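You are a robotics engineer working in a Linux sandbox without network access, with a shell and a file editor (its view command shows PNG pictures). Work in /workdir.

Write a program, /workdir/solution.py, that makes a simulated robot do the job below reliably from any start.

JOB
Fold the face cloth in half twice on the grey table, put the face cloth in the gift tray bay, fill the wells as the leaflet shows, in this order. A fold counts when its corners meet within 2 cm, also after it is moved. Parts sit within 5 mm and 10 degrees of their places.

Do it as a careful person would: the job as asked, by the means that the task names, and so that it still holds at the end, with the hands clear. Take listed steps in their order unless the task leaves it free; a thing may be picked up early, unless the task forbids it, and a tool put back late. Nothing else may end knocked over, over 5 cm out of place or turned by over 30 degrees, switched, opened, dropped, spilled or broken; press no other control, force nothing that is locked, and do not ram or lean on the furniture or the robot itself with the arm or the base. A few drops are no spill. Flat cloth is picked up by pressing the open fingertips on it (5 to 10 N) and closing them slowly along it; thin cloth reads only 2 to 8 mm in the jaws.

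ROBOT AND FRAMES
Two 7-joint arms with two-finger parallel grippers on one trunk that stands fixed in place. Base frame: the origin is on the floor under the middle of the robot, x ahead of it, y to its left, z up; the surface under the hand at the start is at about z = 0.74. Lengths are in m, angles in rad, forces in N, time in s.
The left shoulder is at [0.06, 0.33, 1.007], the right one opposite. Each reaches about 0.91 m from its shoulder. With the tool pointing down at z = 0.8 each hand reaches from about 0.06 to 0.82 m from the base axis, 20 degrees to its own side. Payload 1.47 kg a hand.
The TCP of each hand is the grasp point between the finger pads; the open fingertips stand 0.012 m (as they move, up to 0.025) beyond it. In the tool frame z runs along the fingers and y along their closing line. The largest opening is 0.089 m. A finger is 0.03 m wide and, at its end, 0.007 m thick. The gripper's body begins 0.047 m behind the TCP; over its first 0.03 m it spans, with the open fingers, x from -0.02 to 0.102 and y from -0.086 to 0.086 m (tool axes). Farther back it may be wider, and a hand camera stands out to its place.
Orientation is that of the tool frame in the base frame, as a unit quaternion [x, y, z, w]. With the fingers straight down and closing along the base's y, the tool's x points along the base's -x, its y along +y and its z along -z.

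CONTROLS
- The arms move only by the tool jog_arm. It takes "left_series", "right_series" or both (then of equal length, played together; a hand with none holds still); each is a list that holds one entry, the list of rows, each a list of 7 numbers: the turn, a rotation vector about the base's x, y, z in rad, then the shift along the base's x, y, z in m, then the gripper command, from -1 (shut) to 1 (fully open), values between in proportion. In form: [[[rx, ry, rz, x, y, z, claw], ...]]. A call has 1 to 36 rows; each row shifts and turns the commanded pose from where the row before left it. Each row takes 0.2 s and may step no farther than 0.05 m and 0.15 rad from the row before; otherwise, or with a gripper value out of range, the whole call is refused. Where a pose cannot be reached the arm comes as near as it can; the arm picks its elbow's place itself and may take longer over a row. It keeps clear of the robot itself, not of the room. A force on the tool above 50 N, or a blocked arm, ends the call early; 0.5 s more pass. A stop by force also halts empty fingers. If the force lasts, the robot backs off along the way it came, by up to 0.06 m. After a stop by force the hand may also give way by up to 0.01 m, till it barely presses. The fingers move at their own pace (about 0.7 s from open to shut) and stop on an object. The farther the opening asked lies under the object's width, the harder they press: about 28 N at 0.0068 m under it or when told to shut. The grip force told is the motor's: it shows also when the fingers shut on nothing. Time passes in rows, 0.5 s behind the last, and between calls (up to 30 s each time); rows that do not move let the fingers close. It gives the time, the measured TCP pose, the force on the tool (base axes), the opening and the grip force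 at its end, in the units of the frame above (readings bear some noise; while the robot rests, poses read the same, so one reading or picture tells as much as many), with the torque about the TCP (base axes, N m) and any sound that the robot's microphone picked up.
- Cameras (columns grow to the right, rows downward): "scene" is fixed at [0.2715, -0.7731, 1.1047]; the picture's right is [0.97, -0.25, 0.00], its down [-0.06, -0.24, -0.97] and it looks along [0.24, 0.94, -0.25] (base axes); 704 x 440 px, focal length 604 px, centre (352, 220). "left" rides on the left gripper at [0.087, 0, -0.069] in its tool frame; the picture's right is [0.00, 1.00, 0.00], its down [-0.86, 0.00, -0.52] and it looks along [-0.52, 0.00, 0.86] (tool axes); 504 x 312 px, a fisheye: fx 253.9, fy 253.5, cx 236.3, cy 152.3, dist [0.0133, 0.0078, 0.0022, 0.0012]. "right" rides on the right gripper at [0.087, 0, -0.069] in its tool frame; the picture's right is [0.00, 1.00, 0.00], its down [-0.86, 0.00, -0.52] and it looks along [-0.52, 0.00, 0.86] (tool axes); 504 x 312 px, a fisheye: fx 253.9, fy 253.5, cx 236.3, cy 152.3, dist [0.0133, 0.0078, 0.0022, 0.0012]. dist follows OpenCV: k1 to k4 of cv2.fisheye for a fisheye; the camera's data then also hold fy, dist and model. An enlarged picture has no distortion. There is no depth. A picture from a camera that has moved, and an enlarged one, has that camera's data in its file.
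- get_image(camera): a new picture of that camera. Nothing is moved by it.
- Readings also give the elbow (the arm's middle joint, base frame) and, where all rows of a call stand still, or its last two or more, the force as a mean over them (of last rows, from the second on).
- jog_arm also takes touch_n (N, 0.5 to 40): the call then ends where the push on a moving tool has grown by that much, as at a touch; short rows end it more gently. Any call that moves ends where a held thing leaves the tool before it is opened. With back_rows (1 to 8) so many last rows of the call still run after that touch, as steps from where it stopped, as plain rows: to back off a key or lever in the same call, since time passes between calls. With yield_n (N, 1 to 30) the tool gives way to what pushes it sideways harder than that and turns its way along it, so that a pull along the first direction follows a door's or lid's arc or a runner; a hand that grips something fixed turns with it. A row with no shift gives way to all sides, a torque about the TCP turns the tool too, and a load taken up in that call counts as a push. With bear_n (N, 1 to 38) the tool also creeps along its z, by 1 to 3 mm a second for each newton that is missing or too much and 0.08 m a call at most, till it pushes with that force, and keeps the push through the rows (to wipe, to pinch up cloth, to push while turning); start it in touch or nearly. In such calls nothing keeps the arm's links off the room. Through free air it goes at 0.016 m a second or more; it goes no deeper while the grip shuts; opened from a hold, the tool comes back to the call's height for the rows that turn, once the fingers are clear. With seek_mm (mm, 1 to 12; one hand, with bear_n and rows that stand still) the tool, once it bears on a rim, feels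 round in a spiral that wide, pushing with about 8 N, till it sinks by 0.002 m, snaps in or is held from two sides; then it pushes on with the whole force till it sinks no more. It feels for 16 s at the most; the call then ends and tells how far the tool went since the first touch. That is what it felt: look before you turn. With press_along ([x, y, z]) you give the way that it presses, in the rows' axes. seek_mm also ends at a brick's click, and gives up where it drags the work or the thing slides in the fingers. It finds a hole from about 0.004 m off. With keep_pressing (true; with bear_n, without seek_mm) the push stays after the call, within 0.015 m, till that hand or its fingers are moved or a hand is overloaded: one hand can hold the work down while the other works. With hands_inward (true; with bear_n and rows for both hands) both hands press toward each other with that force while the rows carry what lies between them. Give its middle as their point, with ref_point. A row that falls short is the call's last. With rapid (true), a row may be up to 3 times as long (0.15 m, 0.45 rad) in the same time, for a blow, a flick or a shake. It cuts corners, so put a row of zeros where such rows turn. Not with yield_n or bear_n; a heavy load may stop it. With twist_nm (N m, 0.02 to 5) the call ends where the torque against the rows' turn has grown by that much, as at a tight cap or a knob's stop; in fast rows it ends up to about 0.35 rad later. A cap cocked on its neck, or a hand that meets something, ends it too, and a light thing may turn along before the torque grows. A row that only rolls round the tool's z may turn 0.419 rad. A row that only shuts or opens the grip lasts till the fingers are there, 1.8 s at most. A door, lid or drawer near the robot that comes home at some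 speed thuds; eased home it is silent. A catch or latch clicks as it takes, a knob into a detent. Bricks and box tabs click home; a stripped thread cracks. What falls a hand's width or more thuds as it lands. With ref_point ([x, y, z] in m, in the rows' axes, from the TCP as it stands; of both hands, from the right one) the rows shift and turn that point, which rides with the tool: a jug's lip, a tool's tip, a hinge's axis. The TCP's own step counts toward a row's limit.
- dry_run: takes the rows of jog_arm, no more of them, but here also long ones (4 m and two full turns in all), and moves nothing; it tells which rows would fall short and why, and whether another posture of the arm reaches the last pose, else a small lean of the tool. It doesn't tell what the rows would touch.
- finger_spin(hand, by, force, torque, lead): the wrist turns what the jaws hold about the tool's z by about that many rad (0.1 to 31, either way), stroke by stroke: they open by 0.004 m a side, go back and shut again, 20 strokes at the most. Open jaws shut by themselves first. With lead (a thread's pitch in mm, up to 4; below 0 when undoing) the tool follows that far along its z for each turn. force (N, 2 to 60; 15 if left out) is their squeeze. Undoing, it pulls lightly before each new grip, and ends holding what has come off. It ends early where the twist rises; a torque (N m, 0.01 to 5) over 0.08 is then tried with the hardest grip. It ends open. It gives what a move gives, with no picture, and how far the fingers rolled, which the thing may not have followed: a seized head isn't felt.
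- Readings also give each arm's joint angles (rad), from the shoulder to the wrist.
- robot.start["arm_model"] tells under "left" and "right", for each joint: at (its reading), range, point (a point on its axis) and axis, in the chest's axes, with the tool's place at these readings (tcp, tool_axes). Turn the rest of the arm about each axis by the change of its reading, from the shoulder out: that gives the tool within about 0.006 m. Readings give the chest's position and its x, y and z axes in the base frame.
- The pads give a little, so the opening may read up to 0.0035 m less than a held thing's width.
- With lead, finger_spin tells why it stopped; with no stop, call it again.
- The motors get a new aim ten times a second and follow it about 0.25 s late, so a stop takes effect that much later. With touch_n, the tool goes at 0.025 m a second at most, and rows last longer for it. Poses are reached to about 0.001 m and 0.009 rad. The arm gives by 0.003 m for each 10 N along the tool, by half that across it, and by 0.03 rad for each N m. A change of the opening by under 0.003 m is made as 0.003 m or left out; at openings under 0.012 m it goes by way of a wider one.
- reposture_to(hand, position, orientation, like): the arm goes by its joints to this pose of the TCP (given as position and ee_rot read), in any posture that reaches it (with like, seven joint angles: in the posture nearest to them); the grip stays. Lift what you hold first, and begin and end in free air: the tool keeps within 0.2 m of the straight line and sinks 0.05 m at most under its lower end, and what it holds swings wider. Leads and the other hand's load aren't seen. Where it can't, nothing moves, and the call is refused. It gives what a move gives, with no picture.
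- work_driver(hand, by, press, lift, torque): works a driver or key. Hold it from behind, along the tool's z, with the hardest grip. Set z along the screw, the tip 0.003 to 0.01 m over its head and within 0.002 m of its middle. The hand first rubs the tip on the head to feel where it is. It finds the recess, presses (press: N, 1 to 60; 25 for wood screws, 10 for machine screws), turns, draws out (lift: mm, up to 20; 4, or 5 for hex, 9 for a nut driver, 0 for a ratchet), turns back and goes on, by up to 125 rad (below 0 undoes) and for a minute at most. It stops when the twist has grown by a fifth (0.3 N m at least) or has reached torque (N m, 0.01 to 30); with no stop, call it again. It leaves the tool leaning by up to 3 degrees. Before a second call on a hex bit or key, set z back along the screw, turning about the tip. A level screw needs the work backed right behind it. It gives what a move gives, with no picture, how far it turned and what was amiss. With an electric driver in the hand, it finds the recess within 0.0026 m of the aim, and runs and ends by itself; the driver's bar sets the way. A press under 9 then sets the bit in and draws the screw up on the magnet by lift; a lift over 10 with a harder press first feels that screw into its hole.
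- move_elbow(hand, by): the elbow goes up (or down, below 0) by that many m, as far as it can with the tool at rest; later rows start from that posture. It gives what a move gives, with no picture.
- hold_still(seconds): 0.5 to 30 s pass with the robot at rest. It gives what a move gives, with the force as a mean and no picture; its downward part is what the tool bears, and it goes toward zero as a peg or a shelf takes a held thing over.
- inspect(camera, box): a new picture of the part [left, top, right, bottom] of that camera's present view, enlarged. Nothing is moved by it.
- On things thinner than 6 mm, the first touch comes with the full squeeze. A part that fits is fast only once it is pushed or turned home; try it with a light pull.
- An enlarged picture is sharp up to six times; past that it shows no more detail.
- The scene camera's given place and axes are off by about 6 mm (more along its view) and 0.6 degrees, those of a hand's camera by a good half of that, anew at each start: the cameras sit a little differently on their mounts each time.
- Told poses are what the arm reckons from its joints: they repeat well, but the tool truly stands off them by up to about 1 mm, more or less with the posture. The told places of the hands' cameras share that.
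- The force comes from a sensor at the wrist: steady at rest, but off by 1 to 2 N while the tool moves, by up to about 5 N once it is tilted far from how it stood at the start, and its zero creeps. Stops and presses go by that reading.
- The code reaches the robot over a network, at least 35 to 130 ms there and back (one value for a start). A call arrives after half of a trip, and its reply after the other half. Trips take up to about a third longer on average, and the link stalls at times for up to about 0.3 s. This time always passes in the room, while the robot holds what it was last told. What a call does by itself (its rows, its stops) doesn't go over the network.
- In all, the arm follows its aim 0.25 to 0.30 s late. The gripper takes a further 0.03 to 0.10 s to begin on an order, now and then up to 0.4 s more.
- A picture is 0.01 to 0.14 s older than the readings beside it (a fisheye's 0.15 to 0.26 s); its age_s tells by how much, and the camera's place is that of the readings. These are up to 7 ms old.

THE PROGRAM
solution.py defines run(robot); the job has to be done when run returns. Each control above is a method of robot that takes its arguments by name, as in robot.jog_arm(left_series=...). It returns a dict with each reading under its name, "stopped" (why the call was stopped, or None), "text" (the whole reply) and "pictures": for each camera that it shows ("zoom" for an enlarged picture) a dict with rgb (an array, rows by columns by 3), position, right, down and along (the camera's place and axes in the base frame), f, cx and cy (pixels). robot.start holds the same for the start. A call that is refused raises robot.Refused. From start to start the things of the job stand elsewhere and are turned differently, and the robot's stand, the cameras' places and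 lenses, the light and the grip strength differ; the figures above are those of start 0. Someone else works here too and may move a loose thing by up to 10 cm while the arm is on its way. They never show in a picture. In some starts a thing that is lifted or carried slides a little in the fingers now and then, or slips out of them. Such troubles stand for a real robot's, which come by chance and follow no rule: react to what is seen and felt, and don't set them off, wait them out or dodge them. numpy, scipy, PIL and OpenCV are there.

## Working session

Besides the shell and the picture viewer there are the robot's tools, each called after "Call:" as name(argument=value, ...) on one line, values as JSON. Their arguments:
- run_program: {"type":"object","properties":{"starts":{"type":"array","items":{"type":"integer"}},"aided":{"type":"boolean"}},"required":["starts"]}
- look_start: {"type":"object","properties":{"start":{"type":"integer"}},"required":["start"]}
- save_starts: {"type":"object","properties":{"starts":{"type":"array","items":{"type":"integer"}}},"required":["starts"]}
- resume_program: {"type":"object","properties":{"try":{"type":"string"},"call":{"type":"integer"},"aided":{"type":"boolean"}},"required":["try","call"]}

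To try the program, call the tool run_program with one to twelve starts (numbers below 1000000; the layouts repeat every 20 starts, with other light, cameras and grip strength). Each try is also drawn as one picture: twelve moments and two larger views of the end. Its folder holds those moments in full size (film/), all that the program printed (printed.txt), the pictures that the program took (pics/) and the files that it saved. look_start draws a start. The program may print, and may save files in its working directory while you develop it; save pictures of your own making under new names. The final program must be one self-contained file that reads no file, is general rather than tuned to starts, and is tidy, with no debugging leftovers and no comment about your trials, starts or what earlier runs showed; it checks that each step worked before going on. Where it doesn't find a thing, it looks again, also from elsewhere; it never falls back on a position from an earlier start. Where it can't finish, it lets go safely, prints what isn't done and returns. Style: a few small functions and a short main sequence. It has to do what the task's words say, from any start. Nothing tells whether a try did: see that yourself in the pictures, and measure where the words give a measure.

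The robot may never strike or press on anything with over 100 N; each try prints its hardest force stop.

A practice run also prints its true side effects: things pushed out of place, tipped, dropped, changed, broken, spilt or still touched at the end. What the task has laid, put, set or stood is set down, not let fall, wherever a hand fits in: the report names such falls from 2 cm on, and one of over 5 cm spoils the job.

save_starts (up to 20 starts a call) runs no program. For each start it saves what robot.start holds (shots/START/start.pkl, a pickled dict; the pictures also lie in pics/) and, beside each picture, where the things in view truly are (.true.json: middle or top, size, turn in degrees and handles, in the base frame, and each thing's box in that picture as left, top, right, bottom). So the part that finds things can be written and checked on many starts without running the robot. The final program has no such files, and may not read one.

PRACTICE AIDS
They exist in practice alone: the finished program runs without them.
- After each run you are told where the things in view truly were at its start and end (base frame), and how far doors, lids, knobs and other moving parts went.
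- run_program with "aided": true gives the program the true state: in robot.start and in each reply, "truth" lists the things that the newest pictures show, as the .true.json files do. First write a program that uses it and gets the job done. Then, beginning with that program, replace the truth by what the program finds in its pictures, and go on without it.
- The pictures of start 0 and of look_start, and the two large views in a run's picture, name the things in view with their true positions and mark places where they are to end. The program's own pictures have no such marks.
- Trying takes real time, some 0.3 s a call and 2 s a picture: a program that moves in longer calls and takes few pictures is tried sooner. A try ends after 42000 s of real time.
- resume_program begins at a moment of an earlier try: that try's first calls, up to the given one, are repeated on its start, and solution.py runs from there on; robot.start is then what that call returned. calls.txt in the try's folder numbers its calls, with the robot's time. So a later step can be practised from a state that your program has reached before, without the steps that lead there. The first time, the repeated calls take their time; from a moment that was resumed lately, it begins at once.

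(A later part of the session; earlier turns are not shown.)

```bash
cd /workdir; ls; wc -l src/*.py; cat solution.py; cat dev.py
```

```text
__pycache__
build.sh
calib013.pkl
dev.py
lg.sh
lib.py
mont.py
old_carry.txt
pics
pp.py
prog.py
runs
see.py
shots
snaps.py
solution.py
src
src_021
src_022
start0
sub.py
t1.py
t10.py
t11.py
t12.py
t13.py
t14.py
t15.py
t16.py
t17.py
t18.py
t19.py
t2.py
t20.py
t21.py
t22.py
t3.py
t4.py
t5.py
t6.py
t7.py
t8.py
t8h.py
t9.py
tops.py
tsee.py
v
views.py
viz.py
  142 src/a_head.py
  107 src/b_arms.py
  117 src/c_see.py
  184 src/d_scene.py
  180 src/e_parts.py
  252 src/e_stray.py
  407 src/f_cloth.py
   52 src/z_main.py
 1441 total
import sys; sys.path.insert(0,'/workdir')
import prog as P, dev
from dev import *
def run(robot):
    spy=Spy(robot); s=start_no(); keep_pictures(P,spy); watch_cloth(P,spy); watch_strays(P,spy)
    trace(P,spy,'first_fold shake_out drag second_fold smooth slide take_open_side lay_in_bay make_room',args=False)
    f=P.look_at_cloth
    def g(*a):
        c=f(*a); log('   pic',spy.n,'F%d R%d %d %d a%d'%(c.folds,c.ragged,c.length*1000,c.width*1000,c.along),cstr(spy,spy.O)); return c
    P.look_at_cloth=g
    if s in FULL: P.run(spy)
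    else:
        induce(P,spy,s); arms=P.Arms(spy); scene=P.Scene(arms)
        P.look_at_cloth(scene,scene.tray[:2]+[-.08,.39],90); arms.travel(left=P.REST['left']); P.fill_wells(scene)
    report(P,spy)
FULL=(114,106,109)
"""logging wrappers for development"""
import os,time,pickle,functools,numpy as np
np.set_printoptions(suppress=True,linewidth=200,precision=4)
def log(*a):
    with open('log.txt','a') as f: print(*a,file=f)
def start_no(): return int(os.getcwd().split('start')[-1].split('_')[0])
class Spy:
    def __init__(s,r): s._r=r; s.start=r.start; s.Refused=r.Refused; s.t=0; s.n=0; s.truth=r.start.get('truth'); s.known={}; s.shots=[]
    def true(s,name): return [t for t in s.truth or [] if name in t['name']]
    def __getattr__(s,n):
        def f(**k):
            t=time.time(); r=getattr(s._r,n)(**k); s.t=r.get('time',s.t); s.n+=1
            if 'truth' in r and r['pictures']: s.truth=r['truth']
            keep=[l for l in r['text'].split('\n') if not any(x in l for x in('chest','elbow','joint','torque','ee_rot')) or 'reach' in l or 'stop' in l]
            with open('texts.txt','a') as g: print(s.n,n,'real %.1f'%(time.time()-t),{a:(len(b[0]) if 'series' in a else b) for a,b in k.items()},' | '.join(keep),file=g)
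            for l in r['text'].split('\n'):
                if 'out of reach' in l: log('   !!',s.n,l[:170])
            return r
        return f
def fmt(x):
    if isinstance(x,np.ndarray): return str(np.round(x,4)) if x.size<13 else 'arr'
    if isinstance(x,(tuple,list)): return '('+','.join(fmt(y) for y in x[:12])+')'
    if isinstance(x,float): return '%.4f'%x
    if isinstance(x,dict): return 'dict'
    return str(x) if isinstance(x,(str,int,bool,np.bool_,type(None))) else '.'
def trace(P,spy,names,args=True):
    for n in names.split():
        def w(f,n=n):
            @functools.wraps(f)
            def g(*a,**k):
                r=f(*a,**k); log('%d t=%.1f'%(spy.n,spy.t),n,fmt([x for x in a if fmt(x) not in('.','dict')]) if args else '','->',fmt(r)); return r
            return g
        setattr(P,n,w(getattr(P,n)))
def keep_pictures(P,spy):
    f=P.Arms.picture
    def g(self,hand,point,radius):
        p=f(self,hand,point,radius); q=dict(p,rgb=np.clip(p['rgb'],0,400).astype(np.float16),point=np.array(point))
        pickle.dump((q,spy.truth,{k:v for k,v in self.now.items() if k not in('pictures','truth','text')}),open('pic_%03d.pkl'%spy.n,'wb')); return p
    P.Arms.picture=g
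def cloth_truth(spy):
    t=spy.true('face cloth'); return np.array(t[0]['own_corners']) if t else None
def cstr(spy,O):
    c=cloth_truth(spy)
    if c is None: return 'none'
    c=np.rint((c-[*O,.74])*1000).astype(int); t=spy.true('face cloth')[0]
    d=c[:,None]-c[None]; sp=np.linalg.norm(d[...,:2],axis=2).max()
    if sp<90:
        m=np.rint(c[:,:2].mean(0)).astype(int)
        return 'at %d,%d: '%tuple(m)+' '.join('%d,%d,%d'%tuple(q-[*m,0]) for q in c)+' SPREAD %d/%d open %.2f top %d'%(sp,np.linalg.norm(d,axis=2).max(),t['lies_open'],(t['top_z']-.74)*1000)
    return ' '.join('%d,%d,%d'%tuple(q) for q in c)+' open %.2f top %d'%(t['lies_open'],(t['top_z']-.74)*1000)
def watch_cloth(P,spy):
    """truth of the corners at each picture, and a scene picture after each move with cloth in a hand"""
    import cv2
    O=np.array([t for t in spy.start['truth'] if t['name']=='grey table'][0]['top'][:2]); spy.O=O; spy.on=False; spy.both=False
    f=P.Arms.picture
    def g(self,hand,point,radius):
        p=f(self,hand,point,radius)
        if spy.on: log('   pic',spy.n,hand,cstr(spy,O))
        return p
    P.Arms.picture=g
    m=P.Arms.move
    def h(self,ways,*a,**k):
        r=m(self,ways,*a,**k)
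        if spy.on and any(self.asked[x]==0 for x in ways) and (len(ways)==1 or spy.both):
            w=' '.join('%s w%.1f tip%s'%(x[0],self.width(x)*1000,np.rint((self.pose(x)[0]+self.pose(x)[1][:,2]*.0245-[*O,.74])*1000).astype(int)) for x in ways)
            zoom(P,spy,self.pose(list(ways)[0])[0])
            log('   mv',spy.n,'t%.1f'%spy.t,w,'|',cstr(spy,O),'STOP' if r else '')
        return r
    P.Arms.move=h
def watch_parts(P,spy):
    """true place of the held part against the program's idea, just before it goes in"""
    f=P.insert
    def g(arms,foot,xy,turn):
        spy.get_image(camera='right'); b=P.foot_place(arms,foot)
        c=[t for t in spy.truth if any(k in t['name'] for k in('guest','vial','balm'))]
        if c:
            t=min(c,key=lambda t:np.linalg.norm(np.array(t['centre'])-b-[0,0,.02]))
            log('   held',t['name'],np.round((np.array(t['centre'])-[0,0,t['size'][2]/2]-b)*1000,1),'tilt',t['tilt'])
        t0=spy.t; r=f(arms,foot,xy,turn); log('%d t=%.1f insert %s took %.1f foot z %.1f'%(spy.n,spy.t,r,spy.t-t0,(P.foot_place(arms,foot)[2]-.744)*1000)); return r
    P.insert=g

def zoom(P,spy,p,half=0.13):
    import cv2
    c=spy.start['pictures']['scene']; c=dict(c,axes=P.camera_axes(c),position=np.array(c['position']))
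    p=np.array([p[0],p[1],(p[2]+.74)/2]); uv=P.pixels(c,p); h=c['f']*half/np.linalg.norm(p-c['position'])
    H,W=c['rgb'].shape[:2]; box=np.clip([uv[0]-h,uv[1]-.75*h,uv[0]+h,uv[1]+.75*h],0,[W,H,W,H])
    try: im=spy.inspect(camera='scene',box=[int(v) for v in box])['pictures']['zoom']['rgb']
    except Exception: im=spy.get_image(camera='scene')['pictures']['scene']['rgb']
    cv2.imwrite('sc_%03d.jpg'%spy.n,im[:,:,::-1])

def kind_of(n): return 'vial' if 'vial' in n else 'balm' if 'balm' in n else n.split()[0] if 'guest' in n else None
def nearest(spy,kind,xy):
    c=[t for t in spy.truth or [] if kind_of(t['name'])==kind]
    return min(c,key=lambda t:np.linalg.norm(np.array(t['centre'][:2])-xy[:2])) if c else None
def sstr(P,spy,s):
    if s is None: return 'None'
    t=nearest(spy,s.kind,s.middle)
    out='%s at %s tilt %d head %d'%(s.kind,np.rint((s.middle-[0,0,.74])*1000).astype(int),np.degrees(np.arccos(np.clip(s.axis[2],-1,1))),P.heading(s.axis))
    return out+(' | true tilt %d yaw %d err %s'%(t['tilt'],t['yaw'],np.rint((s.middle-t['centre'])*1000).astype(int)) if t else ' | no truth')
def watch_strays(P,spy):
    def wrap(n,show):
        f=getattr(P,n)
        @functools.wraps(f)
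        def g(*a,**k):
            n0=spy.n; r=f(*a,**k); log('%d-%d t=%.0f %s'%(n0,spy.n,spy.t,n),show(r,*a)); return r
        setattr(P,n,g)
    def fit(r,pics,kind,near,known):
        pickle.dump((kind,near,known),open('fit_%03d.pkl'%spy.n,'wb')); return '%.2f '%r[1]+sstr(P,spy,r[0])
    wrap('fit_stray',fit)
    wrap('settled',lambda r,*a:sstr(P,spy,r))
    wrap('move_aside',lambda r,*a:fmt(r))
    wrap('take',lambda r,sc,*a:'%s w%.1f %s'%(fmt(r),sc.arms.width('right')*1000,P.facing_and_lean(sc.arms.pose('right')[1]).round()))
    wrap('tip_over',lambda r,sc,s,f:'facing %d -> %s'%(f,r is not None))
    wrap('stand_up',lambda r,sc,k,s:'%s %s'%(k,r))
    wrap('tidy_up',lambda r,sc:'filled %d missing %s'%(len(sc.filled),sc.missing()))
    wrap('fill',lambda r,sc,w:'%s %s'%(w.kind,r))
    f=P.Scene.note_wells
    def note_wells(self):
        b=set(self.filled); f(self); a=set(self.filled); spy.scene=self
        if a!=b: log('%d note_wells lost %s gained %s'%(spy.n,[w.kind for w in b-a],[w.kind for w in a-b]))
    P.Scene.note_wells=note_wells
    r=P.Arms.reposture
    def rp(self,hand,via): log('REPOSTURE',spy.n,hand); r(self,hand,via)
    P.Arms.reposture=rp
def report(P,spy):
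    tr=[t for t in spy.truth or [] if t['name']=='gift tray']
    if not tr: return log('no tray in view')
    a=tr[0]['yaw']-90; a=(a+90)%180-90; tray=np.r_[np.array(tr[0]['centre'][:2])-.0715*P.toward(a+90),a]; out=[]
    for w in P.WELLS:
        xy=P.on_tray(tray,w.at); t=nearest(spy,w.kind,xy)
        out.append('%s %s'%(w.kind[:3],'?' if t is None else '%d/%d/%d'%(P.dist(t['centre'][:2],xy)*1000,t['foot_top_z'][0]*1000-744,t['tilt'])))
    log('END t=%.0f'%spy.t,' '.join(out))
def induce(P,spy,s,soaps=2,tall=3):
    """practice only: let some parts fall on their way"""
    rng=np.random.default_rng(s); todo=set([*rng.choice(6,soaps,False),*6+rng.choice(5,tall,False)]); fill,follow=P.fill,P.follow; on=[False]
    @functools.wraps(fill)
    def f(scene,well):
        i=P.WELLS.index(well); on[0]=i in todo; todo.discard(i)
        try: return fill(scene,well)
        finally: on[0]=False
    def g(scene,shape,foot,way):
        if not on[0]: return follow(scene,shape,foot,way)
        on[0]=False; k=int(rng.integers(2,len(way)+1)); gap=shape.width+.014
        if k>=len(way)-1: way=way+[way[-1]._replace(tcp=way[-1].tcp+P.at_height(rng.normal(0,.005,2),0)),P.Via(),P.Via(opening=gap),P.Via()]
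        else: way=way[:k]+[way[k]._replace(opening=gap),way[k+1]]
        scene.arms.move({'right':way},step=.03); scene.lost.insert(0,P.foot_place(scene.arms,foot)[:2]); log('DROP',spy.n,k,fmt(P.foot_place(scene.arms,foot))); return False
    P.fill,P.follow=f,g
```

```bash
cd /workdir; cat src/a_head.py src/b_arms.py src/c_see.py
```

```text
"""Folds the face cloth twice, lays it in the gift tray's bay and fills the wells.

Lengths are in m and angles in degrees, in the base frame. Everything is found with the hand cameras.
"""
from collections import namedtuple
from itertools import permutations

import cv2
import numpy as np
from scipy.ndimage import gaussian_filter1d, maximum_filter1d
from scipy.optimize import least_squares
from scipy.spatial import KDTree
from scipy.spatial.transform import Rotation

MM = 0.001
TABLE = 0.74
UP = np.array([0.0, 0.0, 1.0])
OPEN = 0.0888
SHOULDER = {"left": np.array([0.06, 0.33, 1.007]), "right": np.array([0.06, -0.33, 1.007])}

# width and height of a part, radius of the circle that its top shows, and how far down the fingers take it
Shape = namedtuple("Shape", "width height top grip")
SOAP = Shape(0.038, 0.025, 0.0178, 0.0105)
VIAL = Shape(0.025, 0.068, 0.0085, 0.044)
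BALM = Shape(0.018, 0.064, 0.009, 0.040)
SOAP_HUES = {"red": -5, "orange": 16, "yellow": 50, "green": 130, "blue": 221, "purple": 257}

# The tray's frame lies amid the six large wells, with y toward the bay. The wells are in the leaflet's order.
Well = namedtuple("Well", "kind shape at")
WELLS = [
    Well("red", SOAP, (-0.060, 0.0275)), Well("orange", SOAP, (0.0, 0.0275)), Well("yellow", SOAP, (0.060, 0.0275)),
    Well("green", SOAP, (-0.060, -0.0275)), Well("blue", SOAP, (0.0, -0.0275)), Well("purple", SOAP, (0.060, -0.0275)),
    Well("vial", VIAL, (0.074, -0.0767)), Well("vial", VIAL, (0.034, -0.0767)),
    Well("balm", BALM, (-0.004, -0.0767)), Well("balm", BALM, (-0.040, -0.0767)), Well("balm", BALM, (-0.076, -0.0767)),
]
SHAPES = {well.kind: well.shape for well in WELLS}
TRAY_MIDDLE, TRAY_HALF = (0.0, 0.0715), (0.1, 0.175)
BAY_MIDDLE = (0.0, 0.149)
FLOOR, FOAM, WALL = TABLE + 0.004, TABLE + 0.016, TABLE + 0.024


class Trouble(Exception):
    """A step cannot be done."""


# ---------------------------------------------------------------- geometry

def unit(v):
    return v / np.linalg.norm(v, axis=-1, keepdims=True)


def dist(a, b):
    return np.linalg.norm(np.subtract(a, b), axis=-1)


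def heading(v):
    return np.degrees(np.arctan2(v[1], v[0]))


def toward(angle):
    return np.stack([np.cos(np.radians(angle)), np.sin(np.radians(angle))], -1)


def wrap(angle):
    return (angle + 180) % 360 - 180


def cross(a, b):
    return a[..., 0] * b[..., 1] - a[..., 1] * b[..., 0]


def at_height(xy, z):
    xy = np.asarray(xy, float)
    return np.concatenate([xy, np.full(xy.shape[:-1] + (1,), z)], -1)


def on_tray(tray, local):
    """Base-frame place of points given in the frame of a tray (x, y, angle)."""
    local = np.asarray(local, float)
    return tray[:2] + local[..., :1] * toward(tray[2]) + local[..., 1:] * toward(tray[2] + 90)


def off_tray(tray, xy):
    """How far points lie outside the tray; below 0 inside it."""
    d = xy - on_tray(tray, TRAY_MIDDLE)
    return np.maximum(abs(d @ toward(tray[2])) - TRAY_HALF[0], abs(d @ toward(tray[2] + 90)) - TRAY_HALF[1])


def rims(radius, length, axis=UP):
    """Points on the two ends of a cylinder, from its middle."""
    ring = Rotation.align_vectors(axis, UP)[0].apply(at_height(radius * toward(np.arange(0, 360, 30.0)), 0))
    return np.r_[ring - length / 2 * axis, ring + length / 2 * axis]


def tool(facing, lean=0.0, roll=0.0):
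    """Fingers down, the camera toward `facing`; the fingers swung that way by `lean`, and to its right by `roll`."""
    return Rotation.from_euler("ZYX", [facing, -lean, -roll], degrees=True).as_matrix() @ np.diag([1.0, -1.0, -1.0])


def facing_and_lean(turn):
    return np.array([wrap(heading(-turn[:2, 1]) - 90), np.degrees(np.arctan2(turn[2, 0], -turn[2, 2]))])


def tip_length(opening):
    """How far the fingertips stand beyond the TCP: they swing on links as the jaws move."""
    return np.sqrt(0.055 ** 2 - (opening / 2 - 0.0089) ** 2) - 0.030


def tips_at(xy, z, turn, opening=0.01):
    """The TCP that puts the middle of the fingertips over xy and their lowest edge at height z."""
    return at_height(xy, z + 0.015 * abs(turn[2, 0])) - turn[:, 2] * tip_length(opening)


def in_reach(hand, tcp, turn, spare=0.0):
    wrist = tcp - 0.247 * turn[:, 2] - SHOULDER[hand]
    along = wrist @ turn[:, 2]
    return np.hypot(along, np.linalg.norm(wrist - along * turn[:, 2]) - 0.076) < 0.617 - spare


def least_lean(hand, xy, z, facing):
    """The least lean with which the fingertips reach a place, or 90."""
    for lean in range(75):
        turn = tool(facing, lean)
        if in_reach(hand, tips_at(xy, z, turn), turn):
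            return lean
    return 90


def outward(hand, xy):
    return heading(xy[:2] - SHOULDER[hand][:2])


def within_reach(hand, via, point, spare=0.0):
    """A Via swung about a point toward the shoulder, no farther than is needed to reach it."""
    for angle in np.radians(np.arange(0, 50, 2)):
        swing = Rotation.from_rotvec(angle * at_height(toward(outward(hand, point) - 90), 0)).as_matrix()
        swung = Via(point + swing @ (via.tcp - point), swing @ via.turn, via.opening)
        if in_reach(hand, swung.tcp, swung.turn, spare):
            break
    return swung


# ---------------------------------------------------------------- arms and cameras

# A point of a hand's way; what is None stays as it is.
Via = namedtuple("Via", "tcp turn opening", defaults=(None, None, None))
REST = {"left": Via((0.36, 0.46, 1.05), tool(10, 10)), "right": Via((0.45, -0.43, 1.1), tool(-10, 10))}
MIDDLE_FACING = {"left": -60, "right": 50}


class Arms:
    def __init__(self, robot):
        self.robot, self.now = robot, robot.start
        self.asked = {hand: min(self.width(hand), OPEN) for hand in SHOULDER}
        self.mount = {hand: np.zeros(6) for hand in SHOULDER}
        self.lens = {}
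        for hand in SHOULDER:
            picture, (tcp, turn) = robot.start["pictures"][hand], self.pose(hand)
            self.lens[hand] = dict(picture, position=(np.array(picture["position"]) - tcp) @ turn,
                                   axes=turn.T @ camera_axes(picture), cast=colour_cast(picture["rgb"]))

    def pose(self, hand):
        return np.array(self.now[hand + "_position"]), Rotation.from_quat(self.now[hand + "_ee_rot"]).as_matrix()

    def width(self, hand):
        return self.now[hand + "_width"]

    def move(self, ways, step=0.045, swing=0.14, **options):
        """Takes each hand along its list of Vias, together. Tells whether the call was stopped."""
        state = {hand: Via(*self.pose(hand), self.asked[hand]) for hand in ways}
        rows = {hand: [] for hand in ways}
        for vias in zip(*ways.values()):
            legs = {}
            for hand, via in zip(ways, vias):
                old = state[hand]
                new = state[hand] = Via(*(o if n is None else n for o, n in zip(old, via)))
                legs[hand] = np.r_[Rotation.from_matrix(new.turn @ old.turn.T).as_rotvec(), np.subtract(new.tcp, old.tcp)]
            count = 1 + int(max(max(dist(leg[:3], 0) / swing, dist(leg[3:], 0) / step) for leg in legs.values()))
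            for hand, leg in legs.items():
                rows[hand] += [[*leg / count, state[hand].opening / OPEN * 2 - 1]] * count
        for first in range(0, len(rows[hand]), 36):
            series = {hand + "_series": [np.array(rows[hand][first:first + 36]).tolist()] for hand in ways}
            self.now = self.robot.jog_arm(**series, **options)
            if self.now["stopped"]:
                break
        self.asked.update({hand: state[hand].opening for hand in ways})
        return bool(self.now["stopped"])

    def glide(self, ways):
        """A brisk move through free air. The wrist turns the way that keeps it off its stop."""
        legs = {hand: [self.halfway(hand, via), via, Via()] for hand, via in ways.items()}
        if self.move(legs, step=0.08, swing=0.3, rapid=True):
            raise Trouble("a hand was stopped on its way: " + self.now["stopped"])

    def halfway(self, hand, via):
        tcp, turn = self.pose(hand)
        goal = Via(*(o if n is None else n for o, n in zip((tcp, turn, None), via)))
        facings, leans = np.transpose([facing_and_lean(turn), facing_and_lean(goal.turn)])
        facings = wrap(facings - MIDDLE_FACING[hand]) + MIDDLE_FACING[hand]
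        return Via((tcp + goal.tcp) / 2, tool(facings.mean(), leans.mean()), via.opening)

    def arrived(self, hand, via):
        tcp, turn = self.pose(hand)
        return dist(tcp, via.tcp) < 0.015 and (via.turn is None or dist(turn, via.turn).max() < 0.1)

    def travel(self, **ways):
        """Brings empty hands to their Vias; an arm that gets stuck on the way goes on in another posture."""
        self.glide(ways)
        for hand, via in ways.items():
            if not self.arrived(hand, via):
                self.glide({hand: Via(self.pose(hand)[0] + 0.06 * unit(SHOULDER[hand] + UP - self.pose(hand)[0]))})
                self.reposture(hand, via)
                self.glide({hand: via})
            if not self.arrived(hand, via):
                raise Trouble(f"the {hand} hand cannot reach {np.round(via.tcp, 2)}")

    def reposture(self, hand, via):
        """Goes to above a Via, in the posture from which the arm stretches out without meeting a joint's end."""
        side = -1 if hand == "left" else 1
        like = [side * 1.0, 0.5, -side * 1.0, 2.0, 0.0, 1.0, 0.0]
        high = Via(at_height(via.tcp[:2], max(via.tcp[2], TABLE + 0.17)), self.pose(hand)[1] if via.turn is None else via.turn)
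        high = within_reach(hand, high, high.tcp, 0.02)
        self.now = self.robot.reposture_to(hand=hand, position=high.tcp.tolist(), like=like,
                                           orientation=Rotation.from_matrix(high.turn).as_quat().tolist())

    def view(self, hand, point, facing, distance, lean=22, slant=0):
        """The Via from which the camera sees a point, `slant` degrees off straight down toward `facing`."""
        turn = tool(facing, lean)
        camera = point - distance * tool(facing, slant)[:, 2]
        return within_reach(hand, Via(camera - turn @ self.lens[hand]["position"], turn), point, 0.012)

    def picture(self, hand, point, radius):
        """An undistorted picture of what lies within about `radius` of a point."""
        (tcp, turn), lens = self.pose(hand), self.lens[hand]
        ray = ((point - tcp) @ turn - lens["position"]) @ lens["axes"]
        middle = np.array([lens["cx"], lens["cy"]]) + lens["f"] * np.arccos(unit(ray)[2]) * unit(ray[:2])
        half = lens["f"] * np.arctan(radius / dist(ray, 0))
        size = np.array(lens["rgb"].shape[1::-1])
        box = np.r_[np.clip(middle - half, 0, size - 40), np.clip(middle + half, 40, size)]
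        picture = self.robot.inspect(camera=hand, box=[int(v) for v in box])["pictures"]["zoom"]
        picture = dict(picture, hand=hand, axes=camera_axes(picture), body=turn @ lens["axes"],
                       rgb=without_cast(picture["rgb"], lens["cast"]))
        return without_fingers(remounted(picture, self.mount[hand]), tcp, turn, self.width(hand))

    def look(self, hand, point, facing, distance, radius, lean=22, slant=0):
        self.travel(**{hand: self.view(hand, point, facing, distance, lean, slant)})
        return self.picture(hand, point, radius)


# ---------------------------------------------------------------- pictures

def camera_axes(picture):
    return np.array([picture["right"], picture["down"], picture["along"]], float).T


def colour_cast(rgb):
    """The tint that a camera gives to grey things, from a wide view of the mostly grey room."""
    rgb = rgb[(rgb.min(2) > 40) & (rgb.max(2) < 240)].astype(np.float32)
    tint = rgb / rgb.mean(1, keepdims=True)
    cast = np.median(tint, 0)
    for _ in range(3):
        cast = np.median(tint[dist(tint, cast) < 0.12], 0)
    return cast


def without_cast(rgb, cast):
    return np.minimum(cv2.GaussianBlur(rgb.astype(np.float32), (0, 0), 1.0) / cast, 255 / cast.max())


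def without(picture, bodies):
    """The picture with nan where it shows some convex bodies, each given by points."""
    hidden = np.zeros(picture["rgb"].shape[:2], np.uint8)
    for body in bodies:
        cv2.fillConvexPoly(hidden, cv2.convexHull(np.clip(pixels(picture, body), -2e4, 2e4).astype(np.int32)), 1)
    return dict(picture, rgb=np.where(hidden[..., None], np.float32("nan"), picture["rgb"]))


def without_fingers(picture, tcp, turn, opening):
    finger = np.array([[x, opening / 2 + y, tip_length(opening) - back] for x in (-0.02, 0.02)
                       for back, y in ((-0.004, -0.004), (-0.004, 0.012), (0.06, -0.004), (0.06, 0.04))])
    return without(picture, [tcp + (finger * [1, side, 1]) @ turn.T for side in (-1, 1)])


def remounted(picture, error):
    """The picture with its camera shifted and turned on the mount by `error`."""
    body = picture["body"]
    return dict(picture, position=picture["position"] + body @ error[:3],
                axes=Rotation.from_rotvec(body @ error[3:]).as_matrix() @ picture["axes"])


def pixels(picture, points):
    seen = (points - picture["position"]) @ picture["axes"]
    return picture["f"] * seen[..., :2] / np.maximum(seen[..., 2:], 1e-4) + [picture["cx"], picture["cy"]]


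def places(picture, uv, z):
    rays = at_height((uv - [picture["cx"], picture["cy"]]) / picture["f"], 1.0) @ picture["axes"].T
    return (picture["position"] + rays * (z - picture["position"][2]) / rays[..., 2:])[..., :2]


def colours(picture, xy, z):
    """The colours seen at a sheet of points at height z; nan outside the picture."""
    uv = pixels(picture, at_height(xy, z)).astype(np.float32)
    return cv2.remap(picture["rgb"], uv[..., 0], uv[..., 1], cv2.INTER_LINEAR, borderValue=(np.nan,) * 3)


def grid(middle, half):
    low, high = np.subtract(middle, half), np.add(middle, half)
    return np.stack(np.meshgrid(*(np.arange(a, b, MM) for a, b in zip(low, high)), indexing="ij"), -1)


def roundness(pictures, xy, z, radius):
    """For each point of a grid, how well (up to 1) the pictures show a level circle round it at height z."""
    total, count = 0, 0
    for picture in pictures:
        dx, dy = np.gradient(colours(picture, xy, z), axis=(0, 1))
        edge = ((dx + 1j * dy) ** 2).sum(2)
        count, edge = count + np.isfinite(edge), np.nan_to_num(edge)
        total = total + edge / (abs(edge) + 60)
    edge = total / np.maximum(count, min(2, len(pictures)))
    span = np.arange(-int(radius / MM) - 4, int(radius / MM) + 5)
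    offset = span[:, None] + 1j * span
    ring = np.exp(-0.5 * ((abs(offset) - radius / MM) / 1.1) ** 2)
    ring = ring / ring.sum() * np.exp(2j * np.angle(offset))
    return cv2.filter2D(edge.real, -1, ring.real) + cv2.filter2D(edge.imag, -1, ring.imag)


def tints(pictures, xy, z):
    """Hue, saturation and brightness that each picture shows at a grid of points at height z."""
    seen = [colours(picture, xy, z) for picture in pictures]
    return [(np.isfinite(rgb[..., 0]), *cv2.split(cv2.cvtColor(np.nan_to_num(rgb), cv2.COLOR_RGB2HSV))) for rgb in seen]


def share(sheets, radius, test):
    """For each point of the grid, the share of a ring round it whose tints pass a test."""
    passed = sum(shown & test(*hsv) for shown, *hsv in sheets) / np.maximum(sum(shown for shown, *_ in sheets), min(2, len(sheets)))
    span = np.arange(-20, 21)
    ring = np.exp(-0.5 * (abs(span[:, None] + 1j * span) - radius / MM) ** 2)
    return cv2.filter2D(passed, -1, ring / ring.sum())


def peaks(score, xy, least):
    top = (score >= cv2.dilate(score, np.ones((25, 25)))) & (score > least)
    return xy[top][np.argsort(-score[top])]


def circle(picture, middle, z, radius):
    """The exact middle of a level circle near `middle`, from where the colour round it ends; or None."""
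    rays = toward(np.arange(0, 360, 6.0))
    radii = np.arange(radius + 4 * MM, radius - 4 * MM, -0.2 * MM)
    terms = np.c_[rays, np.ones(len(rays))]
    for _ in range(3):
        seen = np.log(colours(picture, middle + rays[:, None] * radii[:, None], z) + 10)
        if np.isnan(seen).any():
            return None
        change = dist(seen, seen[:, :5].mean(1, keepdims=True))
        edge = radii[(change > np.minimum(0.5 * change.max(1, keepdims=True), 0.3)).argmax(1)]
        kept = np.ones(len(rays), bool)
        for _ in range(4):
            fit = np.linalg.lstsq(terms[kept], edge[kept], rcond=None)[0]
            miss = abs(terms @ fit - edge)
            kept = miss < max(0.5 * MM, 2 * np.median(miss))
        middle = middle + fit[:2]
    return middle if np.median(miss) < 0.2 * MM + 0.03 * radius and abs(fit[2] - radius) < 2 * MM else None
```

```bash
cd /workdir; cat src/d_scene.py src/e_parts.py
```

```text
# ---------------------------------------------------------------- tray, table and parts

Part = namedtuple("Part", "kind at")
CLOSE = 0.2  # parts and wells are sighted from the same distance, so that what is left of the camera's error cancels


def well_circle(well, filled):
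    """Height and radius of the circle that a well shows: its rim, or the top of its part."""
    return (FLOOR + well.shape.height, well.shape.top) if filled else (FOAM, well.shape.width / 2 + 0.7 * MM)


def find_tray(picture, near, within, filled=()):
    """The tray's (x, y, angle) from the pattern of its wells, or None. Given a rough angle, half of them will do."""
    xy = grid(near[:2], within + 0.12)
    circles = [well_circle(well, well in filled) for well in WELLS]
    scores = {c: roundness([picture], xy, *c) for c in set(circles)}
    lenient = {c: cv2.dilate(score, np.ones((3, 3))) for c, score in scores.items()}
    local = np.array([well.at for well in WELLS])
    angles = np.arange(0, 360, 1.5) if len(near) == 2 else near[2] + np.arange(-30, 31, 1.0)
    needed = 10 if len(near) == 2 else 5
    best, tray = 0, None
    for anchor in (1, 4):
        offsets = local - local[anchor]
        turned = offsets[:, :1, None] * toward(angles) + offsets[:, 1:, None] * toward(angles + 90)
        for start in peaks(scores[circles[anchor]], xy, 0.25)[:20]:
            cells = np.clip(np.rint((start + turned - xy[0, 0]) / MM).astype(int), 0, np.array(xy.shape[:2]) - 1)
            seen = np.array([lenient[c][cell[:, 0], cell[:, 1]] for c, cell in zip(circles, cells)])
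            fits = seen.mean(0) * ((seen > 0.3).sum(0) >= needed)
            angle = angles[fits.argmax()]
            origin = on_tray(np.r_[start, angle], -local[anchor])
            if fits.max() > best and abs(origin - near[:2]).max() < within:
                best, tray = fits.max(), np.r_[origin, wrap(angle)]
    return tray


def search_tray(arms, filled=()):
    for spot in ((0.62, -0.1), (0.55, 0.1), (0.55, -0.35), (0.7, -0.2), (0.4, -0.1)):
        picture = arms.look("right", at_height(spot, FOAM), 0, 0.42, 0.28, lean=30, slant=10)
        tray = find_tray(picture, spot, 0.22, filled)
        if tray is not None:
            return tray
    raise Trouble("the gift tray was not found")


def calibrate(arms, pictures, tray):
    """Finds how each camera really sits on its mount, from the wells' rims seen from several sides."""
    sightings = []
    for picture in pictures:
        seen = find_tray(picture, tray, 0.025)
        for well in WELLS if seen is not None else []:
            middle = circle(picture, on_tray(seen, well.at), *well_circle(well, False))
            if middle is not None:
                sightings.append((picture, well.at, pixels(picture, at_height(middle, FOAM))))

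    def misfit(x):
        error = {"left": x[:6], "right": x[6:12]}
        misses = [pixels(remounted(p, error[p["hand"]]), at_height(on_tray(x[12:15], at), FOAM + x[15])) - uv
                  for p, at, uv in sightings]
        return np.r_[np.ravel(misses) / 0.5, x[:12] / np.tile([0.003] * 3 + [0.005] * 3, 2), x[15] / (0.5 * MM)]

    x = np.r_[np.zeros(12), tray, 0]
    for loss in ("soft_l1", "cauchy"):
        x = least_squares(misfit, x, loss=loss, f_scale=2, x_scale="jac").x
    arms.mount = {"left": x[:6], "right": x[6:12]}
    return x[12:15]


def front_edge(pictures, tray, nearest):
    """The x of the table's front edge: the straight border just before the nearest part that all pictures agree on."""
    xy = grid((nearest - 0.04, tray[1] + 0.15), (0.04, 0.25))
    steps = [abs(np.gradient(np.log(colours(p, xy, TABLE).mean(2) + 10), axis=0)) for p in pictures]
    strength = np.ma.median(np.ma.median(np.ma.masked_invalid(steps), axis=2), axis=0).filled(0)
    return xy[gaussian_filter1d(strength, 1.5).argmax(), 0, 0]


def is_brown(hue, saturation, brightness):
    return (abs(wrap(hue - 15)) < 18) & (saturation > 0.3) & (brightness < 180)


def is_soap(kind, hue, saturation):
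    return (abs(wrap(hue - SOAP_HUES[kind])) < 12) & (saturation > 0.3)


def find_parts(pictures, xy, least=0.42, ground=TABLE):
    """The upright parts within a grid, the clearest first: round tops of the right colour, or a vial's brown shoulder."""
    soap, balm = (roundness(pictures, xy, ground + shape.height, shape.top) for shape in (SOAP, BALM))
    sides = tints(pictures, xy, ground + 0.018)
    scores = {kind: soap * (share(sides, 0.016, lambda h, s, v: is_soap(kind, h, s)) > 0.4) for kind in SOAP_HUES}
    tops = tints(pictures, xy, ground + 0.066)
    scores["balm"] = balm * (share(tops, 0.005, lambda h, s, v: (s < 0.2) & (v > 120)) > 0.75)
    shoulders = tints(pictures, xy, ground + 0.044)
    on, beside = (share(shoulders, radius, is_brown) for radius in (0.0105, 0.018))
    scores["vial"] = (1.5 * on - beside) * share(tops, 0.005, lambda h, s, v: (s < 0.25) | (v < 50))
    found = [(score[tuple(np.rint((at - xy[0, 0]) / MM).astype(int))] + (kind != "balm"), Part(kind, at))
             for kind, score in scores.items() for at in peaks(score, xy, least)]
    parts = []
    for _, part in sorted(found, key=lambda item: -item[0]):
        if all(dist(part.at, p.at) > (SHAPES[part.kind].width + SHAPES[p.kind].width) / 2 - 3 * MM for p in parts):
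            parts.append(part)
    return parts


class Scene:
    """What is known of the table: tray, front edge, cloth, standing parts, filled wells and where parts were lost."""

    def __init__(self, arms):
        self.arms, self.filled, self.lost, self.cloth = arms, [], [], np.zeros((1, 2))
        arms.travel(left=REST["left"]._replace(opening=OPEN), right=Via(arms.pose("right")[0] + 0.03 * UP, None, OPEN))
        self.tray = search_tray(arms)
        pictures = self.overview()
        wells = at_height(on_tray(self.tray, (0, -0.02)), FOAM)
        close = [arms.look("right", wells, facing, CLOSE, 0.13) for facing in (90, 0, -90)]
        arms.travel(right=REST["right"])
        between = at_height(self.tray[:2] + [-0.08, 0.1], FOAM)
        pictures += [arms.look("left", between, facing, 0.42, 0.28, 35, 15) for facing in (-90, -10)]
        arms.travel(left=REST["left"])
        self.tray = calibrate(arms, pictures + close, self.tray)
        pictures = [remounted(picture, arms.mount[picture["hand"]]) for picture in pictures]
        self.front = self.tray[:2] + [-0.13, 0.17]
        self.note_parts(pictures)
        self.edge = front_edge(pictures, self.tray, min([part.at[0] for part in self.parts] + [self.tray[0] - 0.2]))

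    def overview(self):
        """Three pictures of the table before the tray, from different sides."""
        views = (((-0.17, 0.20), 0, 22, 5), ((-0.17, 0.08), 170, 8, -20), ((-0.16, 0.02), 80, 22, 5))
        return [self.arms.look("right", at_height(self.tray[:2] + shift, TABLE), facing, 0.4, 0.28, lean, slant)
                for shift, facing, lean, slant in views]

    def all_round(self, xy):
        """Three slanting pictures of a place."""
        return [self.arms.look("right", at_height(xy, FOAM), outward("right", xy) + turned, 0.28, 0.13, 42, 28)
                for turned in (-75, 0, 75)]

    def missing(self):
        """The kinds of the parts that neither stand on the table nor sit in their wells."""
        kinds = [well.kind for well in WELLS if well not in self.filled]
        for part in self.parts:
            kinds.remove(part.kind)
        return kinds

    def note_parts(self, pictures):
        self.parts = []
        for part in find_parts(pictures, grid(self.front, (0.2, 0.38))):
            if part.kind in self.missing() and off_tray(self.tray, part.at) > 0:
                self.parts.append(part)

    def note_tray(self):
        self.arms.asked["right"] = OPEN
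        picture = self.arms.look("right", at_height(self.tray[:2], FOAM), 0, 0.36, 0.24, 26, 5)
        tray = find_tray(picture, self.tray, 0.12, self.filled)
        self.tray = search_tray(self.arms, self.filled) if tray is None else tray

    def note_wells(self):
        """Sees which wells hold their part. One that was not put in by hand has to show its top clearly in place."""
        middle = at_height(on_tray(self.tray, (0, -0.03)), FOAM)
        pictures = [self.arms.look("right", middle, facing, 0.26, 0.13, 26, 10) for facing in (-60, 20, 100)]
        seen = find_parts(pictures, grid(middle[:2], 0.13), 0.3, FLOOR)

        def holds_part(well):
            at = on_tray(self.tray, well.at)
            sharp = roundness(pictures, grid(at, 0.03), *well_circle(well, True))[28:33, 28:33].max() > 0.65
            return any(part.kind == well.kind and dist(part.at, at) < 0.008 for part in seen) and (sharp or well in self.filled)
        self.filled = [well for well in WELLS if holds_part(well)]

    def note_cloth(self, outline):
        middle = outline.mean(0)
        self.cloth = np.vstack([middle + scale * (outline[::20] - middle) for scale in (0.85, 0.5, 0.15)])

    def standing(self, but=None):
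        """Place, radius and top of each part, loose or in its well."""
        parts = [(p.at, SHAPES[p.kind], TABLE) for p in self.parts if p is not but]
        parts += [(on_tray(self.tray, well.at), well.shape, FLOOR) for well in self.filled]
        return [(at, shape.width / 2, ground + shape.height) for at, shape, ground in parts]

    def obstacles(self, xy, but=None):
        """For each thing on the table, how far the places lie beside it, and the height of its top."""
        off, cloth = off_tray(self.tray, xy), KDTree(self.cloth).query(xy)[0] - 0.015
        things = [(off, FOAM), (np.maximum(off, -off - 0.004), WALL), (cloth, TABLE + 0.04)]
        return things + [(dist(xy, at) - radius, top) for at, radius, top in self.standing(but)]

    def room(self, points, but=None):
        """The least gap between a set of points in space and the things on the table."""
        gaps = [np.maximum(beside, points[..., 2] - top) for beside, top in self.obstacles(points[..., :2], but)]
        return np.min(gaps, 0).min(-1)

# ---------------------------------------------------------------- moving the parts

def finger_points(turn, opening):
    """Points on the fingers, from the middle of their tips."""
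    return [[x, side * (opening / 2 + out * (0.007 + 0.45 * up)), -up]
            for x in (-0.015, 0, 0.015) for side in (-1, 1) for out in (0, 1) for up in np.arange(0, 0.07, 0.015)] @ turn.T


def hand_points(shape, turn, opening):
    """Points on the fingers and on the rim of the part between them, from the middle of the part's foot."""
    tips = (shape.height - shape.grip + 0.015 * turn[2, 0]) * UP
    return tips + finger_points(turn, opening), at_height(shape.width / 2 * toward(np.arange(0, 360, 30.0)), 0)


def best_facing(scene, part, lean, opening):
    """The facing that reaches a part and leaves the fingers most room beside the other parts and the tray."""
    def merit(facing):
        turn = tool(facing, lean)
        room = scene.room(at_height(part.at, TABLE) + hand_points(SHAPES[part.kind], turn, opening)[0], part)
        reached = in_reach("right", tips_at(part.at, TABLE + SHAPES[part.kind].height, turn), turn)
        return reached + min(room, 0.012) - 3e-5 * abs(facing)
    return max(range(-70, 121, 10), key=merit)


def sight_part(scene, part, facing):
    """Where a part stands exactly, seen from straight above; None if it is not there."""
    shape = SHAPES[part.kind]
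    top = TABLE + shape.height
    picture = scene.arms.look("right", at_height(part.at, top), facing, CLOSE, 0.06)
    xy = grid(part.at, 0.045)
    if shape is SOAP:
        seen = peaks(roundness([picture], xy, top, shape.top), xy, 0.3)
    else:
        seen = [p.at for p in find_parts([picture], xy, 0.3) if p.kind == part.kind]
    for at in seen:
        if dist(at, part.at) < 0.012:
            exact = circle(picture, at, top - 0.012 * (shape is VIAL), shape.width / 2 - 0.7 * MM * (shape is SOAP))
            return at if exact is None else exact
    return None


def holds(arms, shape):
    return 0.6 * shape.width < arms.width("right") < shape.width + 0.004


def pick(scene, part, lean):
    """Takes a part with the right hand. Gives the place of its foot in the tool frame, or None."""
    arms, shape = scene.arms, SHAPES[part.kind]
    opening = arms.asked["right"] = shape.width + 0.014
    facing = best_facing(scene, part, lean, opening)
    turn = tool(facing, lean)
    at = sight_part(scene, part, facing)
    scene.parts = [p for p in scene.parts if p is not part]
    if at is None:
        return None
    grasp = tips_at(at + 0.006 * turn[2, 0] * toward(facing), TABLE + shape.height - shape.grip, turn, shape.width)
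    above = Via(at_height(grasp[:2], TABLE + 0.115), turn)
    arms.move({"right": [above, Via(grasp + (shape.grip + 0.006) * UP), Via()]})
    if not arms.move({"right": [Via(grasp, turn)]}, touch_n=4):
        arms.move({"right": [Via(grasp, turn, 0.0), Via()]})
        if holds(arms, shape):
            tcp, turn = arms.pose("right")
            return (at_height(at, TABLE) - tcp) @ turn * [1, 0, 1]
    arms.move({"right": [Via(opening=opening), above]})
    scene.lost.insert(0, at)
    return None


def foot_at(foot, xy, z, turn):
    return Via(at_height(xy, z) - turn @ foot, turn)


def foot_place(arms, foot):
    tcp, turn = arms.pose("right")
    return tcp + turn @ foot


def low_route(scene, points, start, end):
    """The lowest way past all else for a load; `points` are on the load and the fingers, a set for each step."""
    share = np.linspace(0, 1, len(points))[:, None]
    routes = []
    for bend in np.arange(-0.1, 0.11, 0.02):
        for skew in (0.6, 1, 1.7):
            line = start + share * (end - start) + bend * np.sin(np.pi * share ** skew) * toward(heading(end - start) + 90)
            tops = [np.where(beside < 0.008, top, TABLE - 0.004) for beside, top in scene.obstacles(line[:, None] + points[..., :2])]
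            z = maximum_filter1d((np.max(tops, 0) - points[..., 2]).max(1), 3) + 0.01
            cost = dist(line[1:], line[:-1]) @ (z[1:] - TABLE + 0.02) + (line[1:-1, 0] < scene.edge + 0.05).sum() * MM
            routes.append((cost, np.c_[line, z]))
    return min(routes, key=lambda route: route[0])[1]


def follow(scene, shape, foot, way):
    """Moves the held part along a way. Tells whether it is still held; if not, notes where it was lost."""
    arms = scene.arms
    kept = not arms.move({"right": [*way, Via()]}, step=0.03) and holds(arms, shape)
    if not kept:
        scene.lost.insert(0, foot_place(arms, foot)[:2])
    return kept


def turns_to(arms, turn, count):
    return [tool(*angles) for angles in np.linspace(facing_and_lean(arms.pose("right")[1]), facing_and_lean(turn), count)]


def carry(scene, shape, foot, xy, turn):
    """Brings the held part low over xy, where a slip does least harm. Tells whether it is still held."""
    start = foot_place(scene.arms, foot)[:2]
    turns = turns_to(scene.arms, turn, 5 + int(dist(start, xy) / 0.022))
    route = low_route(scene, np.array([np.vstack(hand_points(shape, t, shape.width)) for t in turns]), start, xy)
    return follow(scene, shape, foot, [foot_at(foot, place[:2], place[2], t) for place, t in zip([route[0], *route], [turns[0], *turns])])


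def let_go(arms, shape):
    tcp, _ = arms.pose("right")
    arms.move({"right": [Via(opening=shape.width + 0.007), Via(), Via(at_height(tcp[:2], TABLE + 0.12))]})


def set_down(scene, kind, foot, xy):
    """Stands the held part on the table. Tells whether it got there."""
    arms, shape = scene.arms, SHAPES[kind]
    turn = arms.pose("right")[1]
    arrived = carry(scene, shape, foot, xy, turn)
    if arrived:
        arms.move({"right": [foot_at(foot, xy, TABLE - 0.006, turn)]}, touch_n=3)
        scene.parts.append(Part(kind, xy))
    let_go(arms, shape)
    return arrived


def free_spot(scene, near, below_y=np.inf):
    """A roomy place on the table before the tray, and not far from `near`."""
    xy = grid((scene.edge + 0.1, scene.tray[1] + 0.08), (0.07, 0.16))[::4, ::4].reshape(-1, 2)
    room = np.minimum(np.min([beside for beside, _ in scene.obstacles(xy)], 0), below_y - xy[:, 1] + 0.045)
    return xy[(np.minimum(room, 0.045) - 0.03 * dist(xy, near)).argmax()]


def sight_well(scene, well, facing):
    """Where an empty well lies exactly, after bringing the tray's place up to date; None if it is not seen there."""
    picture = scene.arms.look("right", at_height(on_tray(scene.tray, well.at), FOAM), facing, CLOSE, 0.13)
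    tray = find_tray(picture, scene.tray, 0.025, scene.filled)
    if tray is None:
        return None
    scene.tray = tray
    return circle(picture, on_tray(tray, well.at), *well_circle(well, False))


def insert(arms, foot, xy, turn):
    """Lowers the held part into a well, feeling for it if it meets the rim. Tells whether it is in."""
    arms.move({"right": [foot_at(foot, xy, FOAM + 0.01, turn), Via()]}, step=0.02)
    miss = xy - foot_place(arms, foot)[:2]
    tcp, turn = arms.pose("right")
    over = tcp + at_height(miss, -0.002)
    arms.move({"right": [Via(over, turn), Via(over - (FOAM + 0.01 - FLOOR) * UP)]}, touch_n=3)
    if foot_place(arms, foot)[2] > FLOOR + 0.005:
        feel = {"seek_mm": 5} if foot_place(arms, foot)[2] > FOAM - 0.002 else {}
        arms.move({"right": [Via()] * 4}, bear_n=6, press_along=[0, 0, -1], **feel)
    return foot_place(arms, foot)[2] < FLOOR + 0.007


def fill(scene, well):
    """One attempt to bring a part into its well. Tells whether it is in."""
    arms, facing = scene.arms, (scene.tray[2] + 90) % 180 - 90
    parts = [p for p in scene.parts if p.kind == well.kind]
    xy = sight_well(scene, well, facing) if parts else None
    if xy is None:
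        return False
    part = min(parts, key=lambda p: dist(p.at, xy))
    lean = max(least_lean("right", xy, FLOOR + 0.03, facing),
               least_lean("right", part.at, TABLE + 0.03, outward("right", part.at)))
    foot = pick(scene, part, lean)
    if foot is None:
        return False
    arrived = carry(scene, well.shape, foot, xy, tool(facing, lean))
    if arrived and not (insert(arms, foot, xy, tool(facing, lean)) and holds(arms, well.shape)):
        set_down(scene, well.kind, foot, free_spot(scene, xy))
        return False
    let_go(arms, well.shape)
    scene.filled += [well] * arrived
    return arrived
```

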